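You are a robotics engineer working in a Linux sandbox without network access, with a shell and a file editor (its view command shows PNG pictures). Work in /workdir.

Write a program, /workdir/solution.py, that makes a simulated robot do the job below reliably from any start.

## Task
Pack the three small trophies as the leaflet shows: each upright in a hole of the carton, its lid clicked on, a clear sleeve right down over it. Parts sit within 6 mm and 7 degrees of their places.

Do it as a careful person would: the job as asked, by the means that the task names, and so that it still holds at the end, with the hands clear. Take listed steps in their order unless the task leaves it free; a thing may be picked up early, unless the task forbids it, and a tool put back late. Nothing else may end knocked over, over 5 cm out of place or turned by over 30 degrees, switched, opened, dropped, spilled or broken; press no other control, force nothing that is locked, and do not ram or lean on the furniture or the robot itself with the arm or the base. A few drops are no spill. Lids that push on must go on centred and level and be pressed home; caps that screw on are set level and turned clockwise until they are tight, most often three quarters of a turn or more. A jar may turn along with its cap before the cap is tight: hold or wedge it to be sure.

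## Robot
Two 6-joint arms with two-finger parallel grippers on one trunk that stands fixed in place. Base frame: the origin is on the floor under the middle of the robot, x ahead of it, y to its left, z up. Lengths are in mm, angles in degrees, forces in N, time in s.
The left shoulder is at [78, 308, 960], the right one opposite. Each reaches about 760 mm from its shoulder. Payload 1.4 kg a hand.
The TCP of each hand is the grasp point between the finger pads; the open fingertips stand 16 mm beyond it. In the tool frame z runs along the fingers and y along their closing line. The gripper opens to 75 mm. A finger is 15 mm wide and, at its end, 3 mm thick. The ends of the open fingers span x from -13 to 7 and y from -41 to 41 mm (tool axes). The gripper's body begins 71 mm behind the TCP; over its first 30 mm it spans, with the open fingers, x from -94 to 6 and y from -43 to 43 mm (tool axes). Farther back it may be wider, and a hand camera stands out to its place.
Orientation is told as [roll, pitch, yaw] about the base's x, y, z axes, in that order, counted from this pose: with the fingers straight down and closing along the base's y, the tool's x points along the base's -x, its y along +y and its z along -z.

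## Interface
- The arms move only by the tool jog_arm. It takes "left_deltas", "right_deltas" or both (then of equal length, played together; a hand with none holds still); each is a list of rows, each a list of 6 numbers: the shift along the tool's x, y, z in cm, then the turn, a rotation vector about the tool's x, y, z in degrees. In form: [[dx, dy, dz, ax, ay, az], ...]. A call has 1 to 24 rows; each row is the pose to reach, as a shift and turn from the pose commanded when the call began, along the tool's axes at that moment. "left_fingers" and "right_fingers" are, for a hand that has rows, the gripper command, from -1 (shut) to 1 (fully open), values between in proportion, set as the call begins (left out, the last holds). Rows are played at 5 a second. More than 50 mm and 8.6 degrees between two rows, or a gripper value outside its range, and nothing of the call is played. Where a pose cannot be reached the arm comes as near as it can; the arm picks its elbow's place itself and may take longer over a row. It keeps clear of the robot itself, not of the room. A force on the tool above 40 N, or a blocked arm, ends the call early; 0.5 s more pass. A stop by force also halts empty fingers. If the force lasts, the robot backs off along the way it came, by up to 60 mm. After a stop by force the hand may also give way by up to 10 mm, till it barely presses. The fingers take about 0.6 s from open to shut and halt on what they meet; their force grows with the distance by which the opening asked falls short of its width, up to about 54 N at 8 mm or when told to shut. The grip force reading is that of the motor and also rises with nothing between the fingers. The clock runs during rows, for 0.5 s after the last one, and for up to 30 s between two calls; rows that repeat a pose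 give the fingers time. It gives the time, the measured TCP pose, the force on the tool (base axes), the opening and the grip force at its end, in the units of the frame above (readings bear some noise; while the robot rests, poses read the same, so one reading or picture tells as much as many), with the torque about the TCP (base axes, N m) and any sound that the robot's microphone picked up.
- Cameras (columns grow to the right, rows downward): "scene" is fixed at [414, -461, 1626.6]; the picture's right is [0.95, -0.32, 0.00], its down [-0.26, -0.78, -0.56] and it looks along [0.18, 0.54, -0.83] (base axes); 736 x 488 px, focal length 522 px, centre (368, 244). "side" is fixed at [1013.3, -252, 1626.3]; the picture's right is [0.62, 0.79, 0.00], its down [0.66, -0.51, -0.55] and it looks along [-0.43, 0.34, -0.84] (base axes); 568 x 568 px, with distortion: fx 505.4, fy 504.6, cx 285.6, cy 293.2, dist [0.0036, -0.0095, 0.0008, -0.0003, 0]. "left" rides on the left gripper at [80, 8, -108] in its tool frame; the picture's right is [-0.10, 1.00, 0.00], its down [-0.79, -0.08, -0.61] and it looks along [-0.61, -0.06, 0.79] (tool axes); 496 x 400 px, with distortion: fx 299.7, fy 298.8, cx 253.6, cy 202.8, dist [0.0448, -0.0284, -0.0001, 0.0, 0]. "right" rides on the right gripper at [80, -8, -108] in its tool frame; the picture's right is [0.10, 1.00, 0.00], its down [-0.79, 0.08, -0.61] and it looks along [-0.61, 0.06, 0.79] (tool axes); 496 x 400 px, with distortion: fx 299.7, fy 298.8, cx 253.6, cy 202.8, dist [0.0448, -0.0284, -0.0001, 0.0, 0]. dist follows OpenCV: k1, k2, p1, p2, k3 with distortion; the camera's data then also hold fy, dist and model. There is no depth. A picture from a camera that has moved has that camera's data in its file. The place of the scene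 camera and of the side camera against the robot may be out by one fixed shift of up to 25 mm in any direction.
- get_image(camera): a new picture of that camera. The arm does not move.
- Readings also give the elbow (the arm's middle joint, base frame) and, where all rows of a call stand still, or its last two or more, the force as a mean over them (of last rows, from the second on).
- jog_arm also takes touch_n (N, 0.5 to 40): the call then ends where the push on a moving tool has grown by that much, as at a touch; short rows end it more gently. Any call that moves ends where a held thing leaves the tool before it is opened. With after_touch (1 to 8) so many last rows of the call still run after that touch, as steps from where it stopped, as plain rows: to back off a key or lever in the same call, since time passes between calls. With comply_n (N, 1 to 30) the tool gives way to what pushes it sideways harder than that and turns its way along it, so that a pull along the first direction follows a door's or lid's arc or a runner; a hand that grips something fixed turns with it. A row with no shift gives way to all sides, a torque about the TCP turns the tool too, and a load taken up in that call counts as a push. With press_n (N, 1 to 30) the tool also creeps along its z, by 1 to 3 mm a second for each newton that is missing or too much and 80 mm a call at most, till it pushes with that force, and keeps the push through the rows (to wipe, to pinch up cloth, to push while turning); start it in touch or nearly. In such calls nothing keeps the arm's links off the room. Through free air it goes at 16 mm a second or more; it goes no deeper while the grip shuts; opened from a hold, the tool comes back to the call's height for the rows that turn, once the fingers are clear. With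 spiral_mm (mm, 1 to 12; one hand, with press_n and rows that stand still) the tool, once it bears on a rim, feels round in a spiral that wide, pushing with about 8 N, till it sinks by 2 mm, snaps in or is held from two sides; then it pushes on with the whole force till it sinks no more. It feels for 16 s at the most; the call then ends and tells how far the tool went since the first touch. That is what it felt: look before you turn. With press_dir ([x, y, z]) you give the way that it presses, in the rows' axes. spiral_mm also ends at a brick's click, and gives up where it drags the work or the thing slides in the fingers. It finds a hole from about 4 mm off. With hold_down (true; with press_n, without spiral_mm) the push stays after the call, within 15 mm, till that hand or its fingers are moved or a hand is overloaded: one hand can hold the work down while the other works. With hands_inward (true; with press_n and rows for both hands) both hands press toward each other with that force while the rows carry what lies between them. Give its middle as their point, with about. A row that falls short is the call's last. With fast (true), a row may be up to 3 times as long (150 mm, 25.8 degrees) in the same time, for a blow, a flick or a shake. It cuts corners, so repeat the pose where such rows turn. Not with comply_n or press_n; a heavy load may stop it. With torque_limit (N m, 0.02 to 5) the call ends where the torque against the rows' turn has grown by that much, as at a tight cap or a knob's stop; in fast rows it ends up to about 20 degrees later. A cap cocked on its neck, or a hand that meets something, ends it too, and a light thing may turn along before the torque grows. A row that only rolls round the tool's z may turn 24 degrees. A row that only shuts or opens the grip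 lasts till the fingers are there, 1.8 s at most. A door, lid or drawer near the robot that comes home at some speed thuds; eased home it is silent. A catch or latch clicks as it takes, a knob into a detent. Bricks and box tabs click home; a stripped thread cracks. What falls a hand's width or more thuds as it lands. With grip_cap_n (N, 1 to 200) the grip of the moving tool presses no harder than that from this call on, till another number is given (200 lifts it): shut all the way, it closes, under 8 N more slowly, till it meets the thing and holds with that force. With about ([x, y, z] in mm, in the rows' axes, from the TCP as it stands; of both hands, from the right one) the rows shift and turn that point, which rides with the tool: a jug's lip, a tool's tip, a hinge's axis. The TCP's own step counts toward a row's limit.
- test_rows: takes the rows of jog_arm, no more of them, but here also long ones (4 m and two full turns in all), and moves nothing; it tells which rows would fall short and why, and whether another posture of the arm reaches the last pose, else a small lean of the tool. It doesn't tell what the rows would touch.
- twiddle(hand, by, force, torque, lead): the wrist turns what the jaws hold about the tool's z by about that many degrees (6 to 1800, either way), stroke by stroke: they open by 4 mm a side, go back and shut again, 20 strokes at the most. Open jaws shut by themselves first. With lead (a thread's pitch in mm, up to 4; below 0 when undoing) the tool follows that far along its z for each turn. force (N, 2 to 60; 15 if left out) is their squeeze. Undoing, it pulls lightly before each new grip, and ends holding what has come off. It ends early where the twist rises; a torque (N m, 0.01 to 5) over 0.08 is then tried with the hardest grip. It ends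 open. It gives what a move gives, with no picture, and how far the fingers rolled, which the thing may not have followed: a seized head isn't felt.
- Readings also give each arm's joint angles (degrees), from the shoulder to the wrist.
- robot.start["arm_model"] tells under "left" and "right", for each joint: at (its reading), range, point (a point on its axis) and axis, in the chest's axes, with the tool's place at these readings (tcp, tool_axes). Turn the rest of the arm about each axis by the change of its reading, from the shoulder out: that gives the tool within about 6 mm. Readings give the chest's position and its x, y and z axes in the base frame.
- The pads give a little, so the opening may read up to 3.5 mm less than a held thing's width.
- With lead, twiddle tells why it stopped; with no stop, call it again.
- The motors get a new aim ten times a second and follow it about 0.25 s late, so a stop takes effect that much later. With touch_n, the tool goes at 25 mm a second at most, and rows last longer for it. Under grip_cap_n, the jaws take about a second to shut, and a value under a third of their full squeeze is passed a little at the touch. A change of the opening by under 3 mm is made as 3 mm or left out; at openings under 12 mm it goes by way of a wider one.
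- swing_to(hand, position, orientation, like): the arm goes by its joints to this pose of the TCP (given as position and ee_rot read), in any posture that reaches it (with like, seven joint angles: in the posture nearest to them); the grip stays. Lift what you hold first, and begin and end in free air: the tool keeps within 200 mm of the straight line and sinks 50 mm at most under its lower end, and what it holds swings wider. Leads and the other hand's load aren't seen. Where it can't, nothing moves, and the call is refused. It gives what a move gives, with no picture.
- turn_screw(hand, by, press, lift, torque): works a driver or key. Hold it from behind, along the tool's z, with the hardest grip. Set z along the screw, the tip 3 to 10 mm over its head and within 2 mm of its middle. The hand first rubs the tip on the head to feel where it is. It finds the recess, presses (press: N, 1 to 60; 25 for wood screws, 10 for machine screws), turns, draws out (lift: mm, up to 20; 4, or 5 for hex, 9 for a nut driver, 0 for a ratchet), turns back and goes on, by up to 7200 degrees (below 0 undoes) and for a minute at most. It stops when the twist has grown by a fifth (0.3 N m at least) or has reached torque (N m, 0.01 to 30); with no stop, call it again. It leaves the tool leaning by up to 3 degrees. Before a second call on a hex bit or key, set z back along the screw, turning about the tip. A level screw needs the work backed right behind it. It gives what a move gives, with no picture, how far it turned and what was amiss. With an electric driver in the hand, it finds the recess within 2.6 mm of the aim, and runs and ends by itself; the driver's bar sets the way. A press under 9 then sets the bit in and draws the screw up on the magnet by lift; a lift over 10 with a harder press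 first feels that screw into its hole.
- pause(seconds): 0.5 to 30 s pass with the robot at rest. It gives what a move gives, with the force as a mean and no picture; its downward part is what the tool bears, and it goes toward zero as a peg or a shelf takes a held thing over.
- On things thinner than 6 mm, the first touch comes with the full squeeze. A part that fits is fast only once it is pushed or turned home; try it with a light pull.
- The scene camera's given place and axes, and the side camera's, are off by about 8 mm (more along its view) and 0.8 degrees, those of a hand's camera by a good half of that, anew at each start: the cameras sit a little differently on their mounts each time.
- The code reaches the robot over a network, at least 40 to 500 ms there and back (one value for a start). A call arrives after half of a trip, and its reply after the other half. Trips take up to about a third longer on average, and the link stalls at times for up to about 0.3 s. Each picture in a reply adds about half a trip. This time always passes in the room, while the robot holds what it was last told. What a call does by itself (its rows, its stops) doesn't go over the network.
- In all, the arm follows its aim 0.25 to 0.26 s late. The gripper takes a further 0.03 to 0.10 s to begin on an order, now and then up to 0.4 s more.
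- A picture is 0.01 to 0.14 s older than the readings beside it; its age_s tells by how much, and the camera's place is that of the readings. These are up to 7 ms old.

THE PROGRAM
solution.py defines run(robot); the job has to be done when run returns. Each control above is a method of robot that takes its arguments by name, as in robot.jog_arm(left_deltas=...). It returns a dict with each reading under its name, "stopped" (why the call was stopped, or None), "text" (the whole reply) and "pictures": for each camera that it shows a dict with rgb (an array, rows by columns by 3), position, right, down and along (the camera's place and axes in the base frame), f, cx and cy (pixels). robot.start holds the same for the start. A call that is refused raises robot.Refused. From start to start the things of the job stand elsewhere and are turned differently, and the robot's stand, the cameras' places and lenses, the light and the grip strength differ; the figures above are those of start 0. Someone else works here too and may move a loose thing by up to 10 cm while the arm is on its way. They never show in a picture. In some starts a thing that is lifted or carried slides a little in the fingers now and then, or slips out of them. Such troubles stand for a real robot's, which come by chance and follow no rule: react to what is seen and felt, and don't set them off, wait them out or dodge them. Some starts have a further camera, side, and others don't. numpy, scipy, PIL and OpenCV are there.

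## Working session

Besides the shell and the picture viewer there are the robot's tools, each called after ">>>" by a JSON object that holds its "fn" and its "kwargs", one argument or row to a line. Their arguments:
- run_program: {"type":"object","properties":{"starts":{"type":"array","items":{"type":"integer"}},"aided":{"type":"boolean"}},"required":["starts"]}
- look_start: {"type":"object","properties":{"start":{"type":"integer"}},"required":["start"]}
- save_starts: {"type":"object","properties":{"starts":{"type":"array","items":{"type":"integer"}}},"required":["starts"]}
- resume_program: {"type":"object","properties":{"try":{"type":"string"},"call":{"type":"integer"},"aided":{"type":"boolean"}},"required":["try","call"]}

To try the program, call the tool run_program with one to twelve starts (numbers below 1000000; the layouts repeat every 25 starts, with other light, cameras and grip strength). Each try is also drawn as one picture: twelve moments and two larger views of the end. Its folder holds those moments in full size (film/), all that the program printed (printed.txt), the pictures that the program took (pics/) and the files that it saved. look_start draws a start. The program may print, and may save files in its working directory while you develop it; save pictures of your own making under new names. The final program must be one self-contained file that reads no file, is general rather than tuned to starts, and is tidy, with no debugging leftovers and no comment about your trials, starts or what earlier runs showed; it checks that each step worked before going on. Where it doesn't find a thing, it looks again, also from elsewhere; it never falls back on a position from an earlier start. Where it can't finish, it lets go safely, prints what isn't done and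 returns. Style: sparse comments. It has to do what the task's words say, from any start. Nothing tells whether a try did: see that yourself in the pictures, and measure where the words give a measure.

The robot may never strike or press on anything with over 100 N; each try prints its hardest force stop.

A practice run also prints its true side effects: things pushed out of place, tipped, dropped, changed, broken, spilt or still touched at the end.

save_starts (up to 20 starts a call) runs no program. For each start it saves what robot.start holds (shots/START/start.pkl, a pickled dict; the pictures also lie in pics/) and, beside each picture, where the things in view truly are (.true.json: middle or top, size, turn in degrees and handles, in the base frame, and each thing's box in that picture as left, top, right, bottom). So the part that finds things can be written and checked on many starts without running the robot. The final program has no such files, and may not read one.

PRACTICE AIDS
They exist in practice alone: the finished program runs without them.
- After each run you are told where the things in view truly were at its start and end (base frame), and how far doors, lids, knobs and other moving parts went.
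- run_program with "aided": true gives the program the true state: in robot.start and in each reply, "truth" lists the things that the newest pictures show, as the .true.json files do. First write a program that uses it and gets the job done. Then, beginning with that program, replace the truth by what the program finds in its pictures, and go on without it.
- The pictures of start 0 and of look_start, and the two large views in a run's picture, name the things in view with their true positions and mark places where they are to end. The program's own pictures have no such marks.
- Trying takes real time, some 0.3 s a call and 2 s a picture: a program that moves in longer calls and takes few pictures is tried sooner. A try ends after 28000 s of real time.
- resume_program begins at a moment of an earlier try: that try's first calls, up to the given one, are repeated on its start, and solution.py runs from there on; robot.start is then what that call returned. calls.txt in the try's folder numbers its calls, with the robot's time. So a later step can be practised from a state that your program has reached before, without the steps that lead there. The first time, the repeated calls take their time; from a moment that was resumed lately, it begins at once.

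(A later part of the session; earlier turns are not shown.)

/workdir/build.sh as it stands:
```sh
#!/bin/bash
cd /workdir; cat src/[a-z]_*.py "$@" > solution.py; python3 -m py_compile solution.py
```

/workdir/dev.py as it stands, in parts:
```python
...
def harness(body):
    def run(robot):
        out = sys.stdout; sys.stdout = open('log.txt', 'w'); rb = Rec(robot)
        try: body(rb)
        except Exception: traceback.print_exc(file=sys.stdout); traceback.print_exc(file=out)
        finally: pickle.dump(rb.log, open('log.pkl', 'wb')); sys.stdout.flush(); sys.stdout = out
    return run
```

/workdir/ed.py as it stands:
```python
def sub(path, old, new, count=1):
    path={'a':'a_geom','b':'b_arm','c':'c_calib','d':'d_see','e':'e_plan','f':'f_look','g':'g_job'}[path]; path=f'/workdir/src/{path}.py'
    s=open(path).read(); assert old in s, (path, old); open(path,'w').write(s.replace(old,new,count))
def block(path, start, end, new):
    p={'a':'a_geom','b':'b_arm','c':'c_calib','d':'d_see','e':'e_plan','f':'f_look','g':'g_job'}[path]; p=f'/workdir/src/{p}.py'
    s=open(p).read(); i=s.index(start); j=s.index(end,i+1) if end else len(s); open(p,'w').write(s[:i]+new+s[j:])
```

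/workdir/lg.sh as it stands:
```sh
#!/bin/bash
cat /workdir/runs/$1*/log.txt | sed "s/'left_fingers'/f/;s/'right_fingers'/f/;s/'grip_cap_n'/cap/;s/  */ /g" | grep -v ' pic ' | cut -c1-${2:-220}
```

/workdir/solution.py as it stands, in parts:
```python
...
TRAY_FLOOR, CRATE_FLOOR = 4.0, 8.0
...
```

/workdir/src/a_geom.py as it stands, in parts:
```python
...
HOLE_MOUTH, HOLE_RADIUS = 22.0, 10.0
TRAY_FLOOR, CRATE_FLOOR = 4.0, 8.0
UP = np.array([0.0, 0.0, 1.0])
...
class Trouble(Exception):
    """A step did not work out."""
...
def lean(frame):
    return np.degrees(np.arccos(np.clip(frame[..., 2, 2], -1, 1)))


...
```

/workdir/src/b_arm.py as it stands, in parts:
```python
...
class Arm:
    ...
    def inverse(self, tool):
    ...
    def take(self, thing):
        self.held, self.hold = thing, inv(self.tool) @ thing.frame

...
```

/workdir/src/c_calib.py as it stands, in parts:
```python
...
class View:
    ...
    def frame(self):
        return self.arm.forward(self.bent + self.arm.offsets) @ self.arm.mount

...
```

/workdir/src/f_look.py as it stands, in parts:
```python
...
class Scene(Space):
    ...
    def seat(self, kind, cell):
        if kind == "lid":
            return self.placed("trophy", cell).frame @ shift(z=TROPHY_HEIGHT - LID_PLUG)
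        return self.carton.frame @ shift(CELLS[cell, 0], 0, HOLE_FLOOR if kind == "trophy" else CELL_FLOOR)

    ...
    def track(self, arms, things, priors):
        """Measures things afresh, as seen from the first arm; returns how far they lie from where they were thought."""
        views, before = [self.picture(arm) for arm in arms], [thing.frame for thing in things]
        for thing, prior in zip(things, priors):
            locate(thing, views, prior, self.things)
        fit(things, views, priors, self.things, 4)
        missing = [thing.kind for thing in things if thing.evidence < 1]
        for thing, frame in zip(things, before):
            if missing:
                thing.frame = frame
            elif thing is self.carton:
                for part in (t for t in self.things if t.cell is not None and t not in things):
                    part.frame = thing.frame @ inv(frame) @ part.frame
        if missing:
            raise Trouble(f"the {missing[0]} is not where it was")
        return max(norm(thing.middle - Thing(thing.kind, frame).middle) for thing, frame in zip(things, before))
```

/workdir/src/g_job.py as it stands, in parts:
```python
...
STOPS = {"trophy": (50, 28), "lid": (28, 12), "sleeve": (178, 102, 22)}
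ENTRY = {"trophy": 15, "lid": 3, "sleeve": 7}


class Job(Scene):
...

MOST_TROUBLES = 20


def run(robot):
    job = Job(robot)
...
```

View /workdir/start0/pics/000_scene.png

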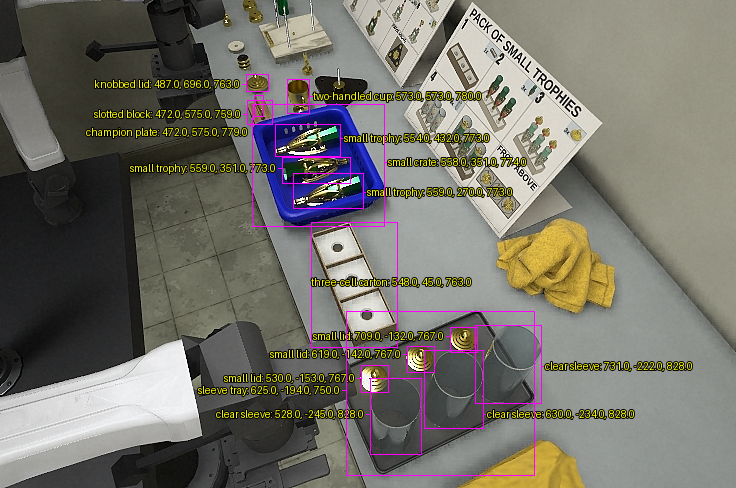

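```bash
cd /workdir && cat > /tmp/e.py <<'EOF'
from ed import *
sub('f','''        if missing:
            raise Trouble(f"the {missing[0]} is not where it was")
''','''        if missing:
            raise Trouble(f"the {missing[0]} is not where it was")
        for arm in self.arms:
            if arm.held in things:
                arm.take(arm.held)
''')
sub('g','''MOST_TROUBLES = 20


def run''','def run')
sub('g','''ENTRY = {"trophy": 15, "lid": 3, "sleeve": 7}
''','''ENTRY = {"trophy": 15, "lid": 3, "sleeve": 7}
MOST_TROUBLES = 20
''')
sub('a','TRAY_FLOOR, CRATE_FLOOR = 4.0, 8.0','CRATE_FLOOR = 8.0')
EOF
PYTHONPATH=. python3 /tmp/e.py
cat > dbg.py <<'EOF'
# ---- dev: tracing
SNAPS = []
KIND = {'three-cell carton':'carton','small crate':'crate','small trophy':'trophy','small lid':'lid','clear sleeve':'sleeve'}
def desc(t): return f'{t.kind}{"" if t.cell is None else t.cell} {t.frame[:3,3].round(1)} ax{t.frame[:3,2].round(2)} m{t.match:.2f} n{t.seen} e{t.evidence:.1f}'
_Job = Job
class Job(_Job):
    def snap(s, what, **k):
        SNAPS.append(dict(what=what, n=len(s.robot.log)-1, cal=[np.r_[a.offsets,a.mount_error,a.base_error] for a in s.arms], bench=s.bench,
            things=[(t.kind,t.frame.copy(),t.cell) for t in s.things], clicked=set(s.clicked), vacated=list(s.vacated),
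            arms=[dict(motor=a.motor.copy(),aim=a.aim.copy(),slack=a.slack.copy(),bent=a.bent.copy(),gap=a.gap,held=s.things.index(a.held) if a.held in s.things else None,hold=a.hold) for a in s.arms], **k))
        return SNAPS[-1]
    def picture(s, arm):
        v = super().picture(arm); v.i = len(s.robot.log)-1
        SNAPS.append(dict(what='view', n=v.i, side=s.arms.index(arm), bent=v.bent, gap=v.gap, other=v.other_state[1:])); return v
    def track(s, arms, things, priors, *a, **k):
        sn = s.snap('track', eyes=[s.arms.index(a) for a in arms], which=[s.things.index(t) for t in things], priors=priors); b=[t.frame for t in things]; t0=time.process_time()
        try: return super().track(arms, things, priors, *a, **k)
        finally:
            sn['after']=[t.frame.copy() for t in things]
            for t,f in zip(things,b): print(f'   track#{sn["n"]}', desc(t), 'moved', (t.frame-f)[:3,3].round(1), f'{lean(inv(f)@t.frame):.1f}deg {time.process_time()-t0:.1f}s')
    def survey(s, *a, **k):
        s.snap('survey'); print('== survey', a, k)
        try: super().survey(*a, **k)
        finally:
            for t in s.things: print('   ', desc(t))
            for a in s.arms: print('   cal', a.offsets, a.mount_error, a.base_error)
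    def advance(s, kind, *a):
        s.snap('advance'); print(f'== advance {kind} #{len(s.robot.log)-1} t={s.robot.last.get("clock")}')
        if kind in STOP_AT: raise SystemExit
        return super().advance(kind, *a)
    def grasp(s, arm, part, tool, *a):
        h=inv(part.frame)@tool; print(f'== grasp {arm.side} {desc(part)} h{h[2,3]:.0f} tilt {(180-lean(h))*np.sign(-h[2,0]):.0f} q', arm.inverse(tool)); return super().grasp(arm,part,tool,*a)
    def set_in(s, arm, cell, tool):
        print(f'== set_in {arm.side} cell {cell} q', arm.inverse(tool)); return super().set_in(arm,cell,tool)
    def put_down(s, arm): print('== put_down'); return super().put_down(arm)
    def seated(s, part, cell):
        off = inv(s.seat(part.kind, cell)) @ part.frame; r = super().seated(part, cell)
        if norm(off[:3,3])<40: print('   seated?', part.kind, cell, off[:3,3].round(1), f'{lean(off):.1f}', r)
        return r
STOP_AT = ()
_run = run
def body(rb):
    try: _run(rb)
    except SystemExit: pass
    finally: pickle.dump(SNAPS, open('snaps.pkl','wb'))
def run(robot):
    harness(body)(robot)
    L=[l.strip()[:150] for l in open('log.txt') if l.startswith(('Trying','Giving','Not done','All three'))]; print('\n'.join(L))
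EOF
echo 'MOST_TROUBLES = 2' > opt.py; ./build.sh dev.py dbg.py opt.py
```

```text
(no output)
```

>>> {"fn": "run_program", "kwargs": {
  "starts": [0,3,13,2],
  "aided": true
}}

```text
start 0: the program ran to its end; ended at 148 s after 69 calls; force stops 0; side effects: none; picture: runs/019_start0/film.png
truly, at the start (base frame, mm): three-cell carton middle [548.0, 45.0, 763.0], turned -86.0 degrees; small trophy middle [554.0, 432.0, 773.0], turned 173.0 degrees; clear sleeve middle [528.0, -245.0, 828.0], turned -83.0 degrees; small trophy middle [559.0, 351.0, 773.0], turned 10.0 degrees; clear sleeve middle [630.0, -234.0, 828.0], turned -83.0 degrees; small trophy middle [559.0, 270.0, 773.0], turned -170.0 degrees; clear sleeve middle [731.0, -222.0, 828.0], turned -83.0 degrees; small lid middle [530.0, -153.0, 767.0], turned -83.0 degrees; small lid middle [619.0, -142.0, 767.0], turned -83.0 degrees; small lid middle [709.0, -132.0, 767.0], turned -83.0 degrees; champion plate middle [472.0, 575.0, 779.0], turned -85.0 degrees; slotted block middle [472.0, 575.0, 759.0], turned -85.0 degrees; small crate middle [558.0, 351.0, 774.0], turned -88.0 degrees; two-handled cup middle [573.0, 573.0, 780.0], turned -85.0 degrees; sleeve tray middle [625.0, -194.0, 750.0], turned -83.0 degrees; knobbed lid middle [487.0, 696.0, 763.0], turned -85.0 degrees
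truly, at the end (base frame, mm): three-cell carton middle [548.0, 45.0, 763.0], turned -86.0 degrees; small trophy middle [554.0, 432.0, 773.0], turned 173.0 degrees; clear sleeve middle [526.0, -228.0, 828.0], turned -108.0 degrees; small trophy middle [559.0, 351.0, 773.0], turned 10.0 degrees; clear sleeve middle [630.0, -234.0, 828.0], turned -83.0 degrees; small trophy middle [559.0, 270.0, 773.0], turned -170.0 degrees; clear sleeve middle [731.0, -222.0, 828.0], turned -83.0 degrees; small lid middle [530.0, -153.0, 767.0], turned -83.0 degrees; small lid middle [619.0, -142.0, 767.0], turned -83.0 degrees; small lid middle [709.0, -132.0, 767.0], turned -83.0 degrees; small crate middle [558.0, 351.0, 774.0], turned -88.0 degrees; champion plate middle [472.0, 575.0, 779.0], turned -85.0 degrees; slotted block middle [472.0, 575.0, 759.0], turned -85.0 degrees; two-handled cup middle [573.0, 573.0, 780.0], turned -85.0 degrees
Trying again: the right arm was held up (None).
Trying again: the carton is nowhere to be seen.
Trying again: the left arm was held up (None).
Giving up: too much went wrong.
Not done: trophy in cell 1, trophy in cell 2, trophy in cell 3, lid in cell 1, lid in cell 2, lid in cell 3, sleeve in cell 1, sleeve in cell 2, sleev

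start 3: the program ran to its end; ended at 280 s after 123 calls; force stops 0; side effects: small cup is still touched; picture: runs/019_start3/film.png
truly, at the start (base frame, mm): three-cell carton middle [492.0, -32.0, 762.0], turned -96.0 degrees; small trophy middle [503.0, 348.0, 772.0], turned 173.0 degrees; clear sleeve middle [389.0, -320.0, 827.0], turned -90.0 degrees; small trophy middle [507.0, 267.0, 772.0], turned 10.0 degrees; clear sleeve middle [491.0, -320.0, 827.0], turned -90.0 degrees; small trophy middle [507.0, 185.0, 772.0], turned -170.0 degrees; clear sleeve middle [593.0, -320.0, 827.0], turned -90.0 degrees; small lid middle [401.0, -228.0, 766.0], turned -90.0 degrees; small lid middle [491.0, -228.0, 766.0], turned -90.0 degrees; small lid middle [581.0, -228.0, 766.0], turned -90.0 degrees; champion plate middle [423.0, 511.0, 778.0], turned -92.0 degrees; slotted block middle [423.0, 511.0, 758.0], turned -92.0 degrees; sleeve tray middle [491.0, -280.0, 749.0], turned -90.0 degrees; small crate middle [506.0, 266.0, 773.0], turned -89.0 degrees; two-handled cup middle [523.0, 497.0, 779.0], turned -92.0 degrees; folded yellow t-shirt middle [496.0, -524.0, 795.0], turned -92.0 degrees
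truly, at the end (base frame, mm): three-cell carton middle [492.0, -32.0, 762.0], turned -96.0 degrees; small trophy middle [472.0, -106.0, 864.0], turned 145.0 degrees; clear sleeve middle [387.0, -321.0, 827.0], turned -90.0 degrees; small trophy middle [507.0, 267.0, 772.0], turned 10.0 degrees; clear sleeve middle [487.0, -269.0, 784.0], turned 26.0 degrees; small trophy middle [507.0, 185.0, 772.0], turned -170.0 degrees; clear sleeve middle [595.0, -322.0, 827.0], turned -89.0 degrees; small lid middle [374.0, -241.0, 766.0], turned -119.0 degrees; small lid middle [524.0, -213.0, 766.0], turned -93.0 degrees; small lid middle [581.0, -228.0, 766.0], turned -90.0 degrees; sleeve tray middle [491.0, -280.0, 749.0], turned -90.0 degrees; yellow t-shirt middle [814.0, -161.0, 775.0], its own corners (two of the hem, then the upper outer ends) [[734.0, -162.0, 745.0], [807.0, -157.0, 745.0], [859.0, -262.0, 744.0], [762.0, -82.0, 744.0]], the middle of its top edge [896.0, -187.0, 748.0], 20% lying open; champion plate middle [423.0, 511.0, 778.0], turned -92.0 degrees; small crate middle [506.0, 266.0, 773.0], turned -89.0 degrees; two-handled cup middle [523.0, 497.0, 779.0], turned -92.0 degrees; slotted block middle [423.0, 511.0, 758.0], turned -92.0 degrees
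Trying again: the trophy is not where it was.
Trying again: the left arm was held up (None).
Trying again: the left arm was held up (out of reach).
Giving up: too much went wrong.
Not done: trophy in cell 1, trophy in cell 2, trophy in cell 3, lid in cell 1, lid in cell 2, lid in cell 3, sleeve in cell 1, sleeve in cell 2, sleev

start 13: the program ran to its end; ended at 209 s after 97 calls; force stops 0; side effects: none; picture: runs/019_start13/film.png
truly, at the start (base frame, mm): three-cell carton middle [385.0, 1.0, 757.0], turned -93.0 degrees; small trophy middle [431.0, 394.0, 767.0], turned 168.0 degrees; clear sleeve middle [355.0, -279.0, 822.0], turned -89.0 degrees; small trophy middle [429.0, 313.0, 767.0], turned 5.0 degrees; clear sleeve middle [457.0, -277.0, 822.0], turned -89.0 degrees; small trophy middle [422.0, 232.0, 767.0], turned -175.0 degrees; clear sleeve middle [559.0, -275.0, 822.0], turned -89.0 degrees; small lid middle [365.0, -187.0, 761.0], turned -89.0 degrees; small lid middle [455.0, -185.0, 761.0], turned -89.0 degrees; small lid middle [545.0, -184.0, 761.0], turned -89.0 degrees; small crate middle [428.0, 313.0, 768.0], turned -93.0 degrees; champion plate middle [363.0, 543.0, 773.0], turned -90.0 degrees; slotted block middle [363.0, 543.0, 753.0], turned -90.0 degrees; two-handled cup middle [463.0, 534.0, 774.0], turned -90.0 degrees; sleeve tray middle [456.0, -237.0, 744.0], turned -89.0 degrees; folded yellow t-shirt middle [484.0, -487.0, 790.0], turned -90.0 degrees
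truly, at the end (base frame, mm): three-cell carton middle [385.0, 1.0, 757.0], turned -93.0 degrees; small trophy middle [431.0, 394.0, 767.0], turned 168.0 degrees; clear sleeve middle [360.0, -249.0, 822.0], turned -49.0 degrees; small trophy middle [429.0, 313.0, 767.0], turned 5.0 degrees; clear sleeve middle [419.0, -168.0, 800.0], turned 22.0 degrees; small trophy middle [422.0, 232.0, 767.0], turned -175.0 degrees; clear sleeve middle [573.0, -279.0, 822.0], turned -80.0 degrees; small lid middle [340.0, -192.0, 761.0], turned -73.0 degrees; small lid middle [382.0, -170.0, 761.0], turned 170.0 degrees; small lid middle [553.0, -184.0, 761.0], turned -89.0 degrees; folded yellow t-shirt middle [484.0, -487.0, 790.0], turned -90.0 degrees; small crate middle [428.0, 313.0, 768.0], turned -93.0 degrees; folded yellow t-shirt middle [492.0, -481.0, 769.0], turned -88.0 degrees; folded yellow t-shirt middle [484.0, -490.0, 748.0], turned -91.0 degrees; sleeve tray middle [464.0, -237.0, 744.0], turned -89.0 degrees; champion plate middle [363.0, 543.0, 773.0], turned -90.0 degrees
Trying again: the right arm was held up (out of reach).
Trying again: the trophy is not where it was.
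Trying again: the right arm was held up (None).
Giving up: too much went wrong.
Not done: trophy in cell 1, trophy in cell 2, trophy in cell 3, lid in cell 1, lid in cell 2, lid in cell 3, sleeve in cell 1, sleeve in cell 2, sleev

start 2: the program ran to its end; ended at 224 s after 98 calls; force stops 0; side effects: none; picture: runs/019_start2/film.png
truly, at the start (base frame, mm): three-cell carton middle [447.0, 318.0, 768.0], turned -50.0 degrees; small trophy middle [187.0, 608.0, 778.0], turned -148.0 degrees; clear sleeve middle [594.0, 62.0, 833.0], turned -46.0 degrees; small trophy middle [241.0, 548.0, 778.0], turned 49.0 degrees; clear sleeve middle [668.0, 132.0, 833.0], turned -46.0 degrees; small trophy middle [292.0, 484.0, 778.0], turned -131.0 degrees; clear sleeve middle [742.0, 203.0, 833.0], turned -46.0 degrees; small lid middle [539.0, 136.0, 772.0], turned -46.0 degrees; small lid middle [604.0, 199.0, 772.0], turned -46.0 degrees; small lid middle [669.0, 261.0, 772.0], turned -46.0 degrees; small crate middle [240.0, 547.0, 779.0], turned -50.0 degrees; sleeve tray middle [640.0, 161.0, 755.0], turned -46.0 degrees
truly, at the end (base frame, mm): three-cell carton middle [447.0, 318.0, 768.0], turned -50.0 degrees; small trophy middle [187.0, 608.0, 778.0], turned -148.0 degrees; clear sleeve middle [594.0, 62.0, 833.0], turned -46.0 degrees; small trophy middle [241.0, 548.0, 778.0], turned 49.0 degrees; clear sleeve middle [668.0, 132.0, 833.0], turned -46.0 degrees; small trophy middle [292.0, 484.0, 778.0], turned -131.0 degrees; clear sleeve middle [742.0, 203.0, 833.0], turned -46.0 degrees; small lid middle [539.0, 136.0, 772.0], turned -46.0 degrees; small lid middle [604.0, 199.0, 772.0], turned -46.0 degrees; small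 lid middle [669.0, 261.0, 772.0], turned -46.0 degrees; small crate middle [240.0, 547.0, 779.0], turned -50.0 degrees
Trying again: the left arm was held up (None).
Trying again: the right arm was held up (None).
Trying again: no trophy can be reached.
Giving up: too much went wrong.
Not done: trophy in cell 1, trophy in cell 2, trophy in cell 3, lid in cell 1, lid in cell 2, lid in cell 3, sleeve in cell 1, sleeve in cell 2, sleev
```

```bash
cd /workdir && ./lg.sh 019_start3 200
```

```text
 #1 t=2.1 l 7 p [357.9, 363.3, 1108.8] F [3.6, 0.2, 4.8] gap 75.0 0.0 
 #2 t=4.4 r 7 p [355.2, -364.3, 1109.1] F [-1.0, 0.0, -4.9] gap 75.0 0.0 
 #3 t=7.0 l 9 {f: 1.0} p [190.9, 588.7, 1012.3] F [2.2, 1.1, 3.1] gap 75.0 0.0 
 #5 t=10.0 l 9 {f: 1.0} p [400.4, 379.6, 991.5] F [4.5, 4.1, 2.0] gap 75.0 0.0 
 #7 t=13.4 l 11 {f: 1.0} p [362.8, 298.9, 1077.6] F [3.7, 2.2, 4.7] gap 75.0 0.0 
 #9 t=17.0 l 12 {f: 1.0} p [450.7, 215.6, 1001.6] F [-7.6, 3.8, -3.3] gap 75.0 0.0 
 #11 t=20.4 l 11 {f: 1.0} p [339.3, -41.7, 1032.1] F [-2.1, 3.0, -2.5] gap 75.0 0.0 
 #13 t=24.6 l 14 p [358.0, 364.1, 1108.7] F [2.4, -0.9, 2.4] gap 75.0 0.1 
 #15 t=27.2 r 6 {f: 1.0} p [349.1, -437.5, 1013.8] F [-0.5, 0.4, 0.5] gap 75.0 0.1 
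 #17 t=30.2 r 9 {f: 1.0} p [399.9, -229.6, 988.7] F [-0.9, -0.1, -0.5] gap 75.0 0.1 
 #19 t=33.4 r 10 {f: 1.0} p [349.6, -206.8, 1077.6] F [3.3, -0.9, 2.3] gap 75.0 0.0 
 #21 t=36.9 r 11 {f: 1.0} p [429.4, -149.9, 1002.1] F [-6.6, -6.2, -4.6] gap 75.0 0.0 
 #23 t=40.3 r 11 {f: 1.0} p [295.7, 75.4, 1031.5] F [-0.8, -1.4, -2.5] gap 75.0 0.0 
 #25 t=44.7 r 15 p [357.6, -364.9, 1108.9] F [2.2, 0.8, 2.6] gap 75.0 0.2 
== survey () {'widely': False}
 #27 t=54.0 l 8 {f: 1.0} p [453.6, 274.1, 934.3] F [2.4, 1.0, 1.3] gap 75.0 0.0 
 #29 t=58.0 l 14 {f: 1.0} p [540.3, 359.6, 882.7] F [2.9, -0.1, 1.1] gap 75.0 0.1 
 #31 t=61.6 l 11 {f: 1.0} p [508.8, 16.4, 938.7] F [5.4, -3.4, -0.2] gap 75.0 0.0 
 #33 t=67.4 l 23 {f: 1.0} p [414.6, -30.8, 915.5] F [-9.4, 9.3, -3.5] gap 75.0 0.1 
 #35 t=70.9 l 10 {f: 1.0} p [401.4, -160.0, 1118.4] F [-8.7, 6.7, -5.8] gap 75.0 0.2 
 #37 t=75.3 l 16 p [359.4, 357.9, 1112.3] F [4.2, -1.2, 5.4] gap 75.0 0.0 
 #38 t=78.9 r 14 {f: 1.0} p [465.7, -303.3, 1083.0] F [-3.8, -0.8, -3.7] gap 75.0 0.1 
 #40 t=82.0 r 8 {f: 1.0} p [327.6, -347.5, 989.9] F [1.5, 0.6, 1.9] gap 75.0 0.0 
 #42 t=84.9 r 8 {f: 1.0} p [455.4, -429.9, 1016.2] F [-6.1, 3.2, -3.7] gap 75.0 0.0 
 #44 t=88.2 r 10 {f: 1.0} p [482.0, -134.7, 888.2] F [6.0, 2.4, -0.6] gap 75.0 0.0 
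 #46 t=91.5 r 10 {f: 1.0} p [327.6, -75.7, 839.8] F [-0.2, -1.2, 2.3] gap 75.0 0.1 
 #48 t=95.3 r 12 {f: 1.0} p [506.0, 155.2, 883.8] F [-6.0, -7.3, -0.5] gap 75.0 0.0 
 #50 t=100.8 r 21 p [358.2, -368.5, 1109.8] F [4.3, -1.7, 5.5] gap 75.0 0.0 
 crate [505.1 266.7 742.6] ax[ 0.01 -0. 1. ] m0.91 n207 e5.9
 carton [491.7 -26. 741.6] ax[ 0.01 -0.01 1. ] m0.52 n1219 e10.6
 trophy [576.1 272.4 758.9] ax[-0.99 -0.03 0.1 ] m0.38 n398 e4.4
 trophy [424.2 348.8 758.5] ax[1. 0.04 0.09] m0.36 n406 e3.9
 trophy [430.9 190.9 758.3] ax[1. 0.02 0.08] m0.34 n274 e2.9
 lid [ 584.5 -221.5 746.7] ax[0. 0. 1.] m0.27 n368 e2.1
 lid [ 402.8 -220.9 745.5] ax[0. 0. 1.] m0.27 n318 e1.9
 sleeve [ 391.7 -315.7 745.5] ax[ 0. -0. 1.] m0.39 n503 e5.3
 sleeve [ 493.6 -314.7 743.9] ax[-0. -0. 1.] m0.37 n584 e5.3
 sleeve [ 596.6 -313.9 743.6] ax[-0.01 -0. 1. ] m0.34 n575 e4.5
 cal [-0.33 -1.96 2.79 -0.66 1.43 -1.6 ] [ 6.51 -3.06 0.26 -0.25 0.07 -0.35] [-3.32 -2.44 -0.31 -0.13 -0.24 0. ]
 cal [-0.68 -0.06 0.07 0.05 -1.67 0.93] [ 5.86 2.85 -8.86 0.57 -1.11 -0.27] [ 3.32 2.44 0.31 0.14 0.24 -0. ]
== advance trophy #50 t=100.8
== grasp left trophy [576.1 272.4 758.9] ax[-0.99 -0.03 0.1 ] m0.38 n398 e4.4 h142 tilt -60 q [ 3.91 27.82 124.02 5.35 92.32 5.09]
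 #51 t=117.2 l 10 {f: 0.64} p [419.6, 268.5, 818.8] F [0.5, 0.6, 1.5] gap 62.0 0.1 
 track#51 trophy [576.1 272.4 758.9] ax[-0.99 -0.03 0.1 ] m0.13 n44 e-0.2 moved [0. 0. 0.] 0.0deg 0.1s
Trying again: the trophy is not where it was.
== survey () {'widely': False}
 #53 t=120.5 l 10 p [367.9, 360.1, 1115.3] F [-2.3, -2.7, -6.8] gap 62.0 0.0 
 #54 t=123.0 l 8 {f: 1.0} p [417.2, 195.5, 933.2] F [-7.0, 2.8, -1.9] gap 75.0 0.1 
 #56 t=127.4 l 16 {f: 1.0} p [519.4, 362.1, 974.7] F [-3.9, -1.3, -1.8] gap 75.0 0.1 
 #58 t=130.7 l 10 {f: 1.0} p [490.6, 43.0, 947.8] F [5.4, -4.3, 1.1] gap 75.0 0.0 
 #60 t=136.8 l 24 {f: 1.0} p [395.1, -19.0, 907.2] F [-7.3, 6.8, -2.0] gap 75.0 0.1 
 #62 t=141.0 l 15 {f: 1.0} p [430.5, -67.5, 972.4] F [-2.9, 3.0, -2.8] gap 75.0 0.2 
 #64 t=145.3 l 15 p [365.5, 359.9, 1115.9] F [5.0, 2.1, 6.3] gap 75.0 0.1 
 #65 t=149.0 r 14 {f: 1.0} p [416.6, -305.9, 1101.4] F [-3.6, -2.6, -2.9] gap 75.0 0.0 
 #67 t=151.3 r 5 {f: 1.0} p [465.5, -372.5, 1041.8] F [-4.3, 2.1, -3.1] gap 75.0 0.1 
 #69 t=157.2 r 23 {f: 1.0} p [436.4, -240.7, 1099.7] F [-3.6, -1.8, -4.3] gap 75.0 0.0 
 #71 t=161.7 r 15 {f: 1.0} p [483.4, -135.0, 942.7] F [-12.2, 0.7, -3.1] gap 75.0 0.1 
 #73 t=166.0 r 15 {f: 1.0} p [528.3, -166.1, 968.9] F [-7.2, 3.1, -0.8] gap 75.0 0.0 
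 #75 t=169.2 r 9 {f: 1.0} p [487.4, 111.8, 989.8] F [-13.4, -7.5, -2.3] gap 75.0 0.0 
 #77 t=173.4 r 15 p [356.1, -367.6, 1107.4] F [0.2, 1.6, 0.8] gap 75.0 0.0 
 crate [505.1 266.7 742.6] ax[ 0.01 -0. 1. ] m0.91 n207 e5.9
 carton [488.8 -22.6 736.5] ax[ 0.01 -0.01 1. ] m0.30 n1188 e2.7
 trophy [569.5 278. 755.5] ax[-1. -0.03 0.08] m0.38 n325 e4.0
 trophy [422.1 352. 759.6] ax[1. 0.04 0.07] m0.38 n267 e3.6
 trophy [425.9 189.8 755.6] ax[1. 0.06 0.05] m0.30 n292 e2.4
 lid [ 522.7 -206.1 739.3] ax[-0. 0. 1.] m0.41 n417 e5.2
 lid [ 582.9 -221.6 737.6] ax[-0. 0.01 1. ] m0.38 n452 e4.6
 lid [ 366. -233. 744.8] ax[0. 0. 1.] m0.23 n270 e1.1
 sleeve [ 386.1 -318.5 742.8] ax[-0. 0. 1.] m0.41 n471 e5.7
 sleeve [ 594.8 -317.1 737.7] ax[0. 0.01 1. ] m0.31 n627 e4.0
 cal [-0.33 -1.96 2.79 -0.66 1.43 -1.6 ] [ 6.51 -3.06 0.26 -0.25 0.07 -0.35] [-3.32 -2.44 -0.31 -0.13 -0.24 0. ]
 cal [-0.68 -0.06 0.07 0.05 -1.67 0.93] [ 5.86 2.85 -8.86 0.57 -1.11 -0.27] [ 3.32 2.44 0.31 0.14 0.24 -0. ]
== advance trophy #77 t=173.4
== grasp left trophy [422.1 352. 759.6] ax[1. 0.04 0.07] m0.38 n267 e3.6 h14 tilt 85 q [-8.73 46.49 91.11 44.35 90.45 -6.54]
 #78 t=189.6 l 10 {f: -0.01} p [439.9, 357.5, 816.7] F [-4.6, -0.5, 0.2] gap 37.0 0.0 
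 track#78 trophy [415.3 351.4 759.9] ax[1. 0.03 0.06] m0.40 n53 e1.8 moved [-6.8 -0.6 0.4] 0.8deg 0.1s
 #80 t=191.2 l 2 {f: -0.01} p [435.4, 355.3, 815.8] F [6.7, 0.9, -0.8] gap 37.0 0.0 
 track#80 trophy [412.4 351.1 760.3] ax[1. 0.03 0.05] m0.31 n46 e1.0 moved [-2.9 -0.4 0.4] 0.8deg 0.1s
 #82 t=193.3 l 4 p [427.7, 354.6, 791.0] F [-0.8, 0.6, 0.8] gap 37.0 0.0 
 #83 t=194.3 l 1 p [428.7, 346.0, 790.4] F [-0.7, -0.1, -0.3] gap 37.0 0.0 
 #84 t=195.3 l 1 p [433.6, 344.3, 794.7] F [-4.6, 0.0, 0.4] gap 37.0 0.0 
 #85 t=196.9 l 4 p [426.4, 354.5, 767.1] F [-8.4, -1.1, 3.4] gap 37.0 0.0 
 #86 t=197.8 l 1 p [427.3, 351.7, 767.4] F [-8.9, -0.4, 3.0] gap 37.0 0.4 
 #87 t=199.0 l 1 p [434.7, 342.3, 769.2] F [-3.7, 0.2, 0.7] gap 37.0 0.1 
 #88 t=201.0 l 1 {cap: 25, f: -1.0} p [435.6, 341.8, 769.1] F [-2.3, 0.2, -0.6] gap 18.8 20.6 
 #89 t=203.4 l 8 p [422.1, 351.3, 830.0] F [0.4, 0.1, -1.1] gap 18.8 20.1 
== advance trophy #89 t=203.4
 #90 t=209.5 l 20 p [593.9, 72.5, 835.1] F [-3.8, 2.8, 1.8] gap 18.8 20.3 
== grasp right trophy [590.6 91.4 818.3] ax[-0.05 -0.7 0.71] m0.31 n46 e1.0 h142 tilt 50 q [ 22.08 38.92 104.65 -39.1 72.12 36.41]
 #91 t=213.3 r 15 {f: 0.64} p [540.7, -35.7, 934.4] F [6.2, 0.4, -1.9] gap 61.0 0.2 
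 track#91 trophy [593.4 80.9 820.2] ax[-0.08 -0.71 0.7 ] m0.34 n79 e1.6 moved [ 2.8 -10.5 2. ] 1.6deg 0.1s
 #94 t=215.4 r 2 {f: 0.64} p [541.4, -50.0, 932.0] F [3.5, 2.1, -2.6] gap 61.0 0.0 
 track#94 trophy [594. 78.9 819.7] ax[-0.09 -0.7 0.71] m0.35 n78 e1.7 moved [ 0.6 -2. -0.5] 0.6deg 0.1s
 #97 t=218.0 r 4 p [559.3, -34.3, 926.7] F [-4.2, -0.8, 1.8] gap 61.0 0.0 
 #98 t=219.0 r 1 p [562.5, -31.6, 932.5] F [-2.8, -1.8, 0.8] gap 61.0 0.2 
 #99 t=220.0 r 1 p [563.0, -32.1, 933.4] F [-0.2, -0.8, -0.2] gap 61.0 0.1 
 #100 t=221.6 r 4 p [577.6, -17.9, 924.7] F [-1.8, -1.6, 0.9] gap 61.0 0.1 
 #101 t=222.6 r 1 p [580.7, -18.1, 926.0] F [-6.0, -3.2, 1.7] gap 61.0 0.2 
 #102 t=223.5 r 1 p [582.0, -17.5, 927.2] F [-2.0, -1.0, 0.4] gap 61.0 0.0 
 #103 t=225.3 r 1 {cap: 25, f: -1.0} p [582.7, -16.8, 928.8] F [0.1, -0.2, 1.0] gap 44.7 25.8 
 #104 t=226.5 l 1 {f: 0.03} p [593.8, 72.6, 835.0] F [0.4, 0.6, 1.8] gap 38.6 0.1 
 #105 t=228.7 l 7 p [546.8, 103.8, 847.6] F [2.3, -2.0, -1.6] gap 38.6 0.0 
 #106 t=232.3 l 14 p [365.8, 357.3, 1114.3] F [-0.3, 0.3, -4.8] gap 38.6 0.0 
== advance trophy #106 t=232.3
== set_in right cell 2 q [ 25. 17.57 120.78 -6.82 90.03 1.27]
 #107 t=236.1 r 10 p [476.1, -104.2, 933.3] F [2.1, 0.7, -0.8] gap 44.7 25.2 
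 #108 t=240.3 l 16 {f: 1.0} p [511.8, -51.8, 875.3] F [-8.7, 4.0, 2.3] gap 74.8 0.0 
Trying again: the left arm was held up (None).
== survey () {'widely': False}
 #109 t=244.2 l 16 p [376.2, 350.0, 1119.7] F [2.3, 1.3, 3.4] gap 74.8 0.1 
 #110 t=246.7 l 8 {f: 1.0} p [473.8, 247.3, 961.0] F [-10.7, -0.4, -3.3] gap 74.8 0.0 
 #112 t=249.6 l 8 {f: 1.0} p [466.2, 184.2, 854.5] F [-6.5, 3.5, -0.1] gap 74.8 0.0 
 #114 t=252.7 l 9 {f: 1.0} p [452.2, 31.0, 912.9] F [-9.5, 2.0, -0.8] gap 74.8 0.1 
 #116 t=257.6 l 18 {f: 1.0} p [546.0, 72.7, 867.9] F [8.9, -1.2, 0.1] gap 74.8 0.0 
 #118 t=260.8 l 9 {f: 1.0} p [432.9, -5.8, 915.9] F [3.8, -1.0, 0.3] gap 74.8 0.0 
 #120 t=264.6 l 13 p [378.3, 351.1, 1120.5] F [-0.4, 0.5, 0.0] gap 74.8 0.0 
 crate [495.2 273.9 739.5] ax[ 0.01 -0.01 1. ] m0.61 n90 e1.1
 carton [483.5 -24.3 736.8] ax[0.02 0. 1. ] m0.62 n482 e8.8
 trophy [ 470.8 -104.6 785.6] ax[ 0.03 -0.01 1. ] m0.35 n78 e1.7
 trophy [570. 276.9 757.1] ax[-0.99 -0.04 0.11] m0.43 n181 e3.6
 trophy [427.5 194.3 755.8] ax[ 1. -0.02 0.03] m0.29 n136 e1.5
 lid [ 366.4 -236.9 744.2] ax[-0. 0.01 1. ] m0.47 n176 e4.1
 lid [ 572.6 -216. 744.8] ax[-0. 0. 1.] m0.41 n172 e3.3
 lid [ 516.5 -205.2 741.1] ax[-0. 0. 1.] m0.41 n108 e2.6
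 sleeve [ 381.3 -314.6 745.6] ax[ 0.01 -0. 1. ] m0.30 n166 e1.9
 sleeve [ 588.4 -324.2 736.9] ax[-0. 0.01 1. ] m0.27 n84 e1.1
 cal [-0.33 -1.96 2.79 -0.66 1.43 -1.6 ] [ 6.51 -3.06 0.26 -0.25 0.07 -0.35] [-3.32 -2.44 -0.31 -0.13 -0.24 0. ]
 cal [-0.68 -0.06 0.07 0.05 -1.67 0.93] [ 5.86 2.85 -8.86 0.57 -1.11 -0.27] [ 3.32 2.44 0.31 0.14 0.24 -0. ]
== advance trophy #120 t=264.6
== set_in right cell 2 q [ 25.53 16.66 121.44 -6.18 90.8 1.34]
 #121 t=272.7 r 2 p [472.6, -104.5, 934.1] F [0.0, -0.8, -1.5] gap 44.5 25.7 
 #122 t=276.2 l 15 {f: 1.0} p [538.0, -3.9, 887.7] F [-5.8, 2.5, 1.2] gap 74.8 0.0 {'left hand out of reach, approached as far as the arm can': "row 13 (row 13: the arm can't take that pose from this 
Trying again: the left arm was held up (out of reach).
Giving up: too much went wrong.
 #123 t=279.9 l 14 p [366.8, 351.8, 1122.9] F [1.6, -1.2, 3.4] gap 74.8 0.0 
== put_down
Not done: trophy in cell 1, trophy in cell 2, trophy in cell 3, lid in cell 1, lid in cell 2, lid in cell 3, sleeve in cell 1, sleeve in cell 2, sleeve in cell 3.
```

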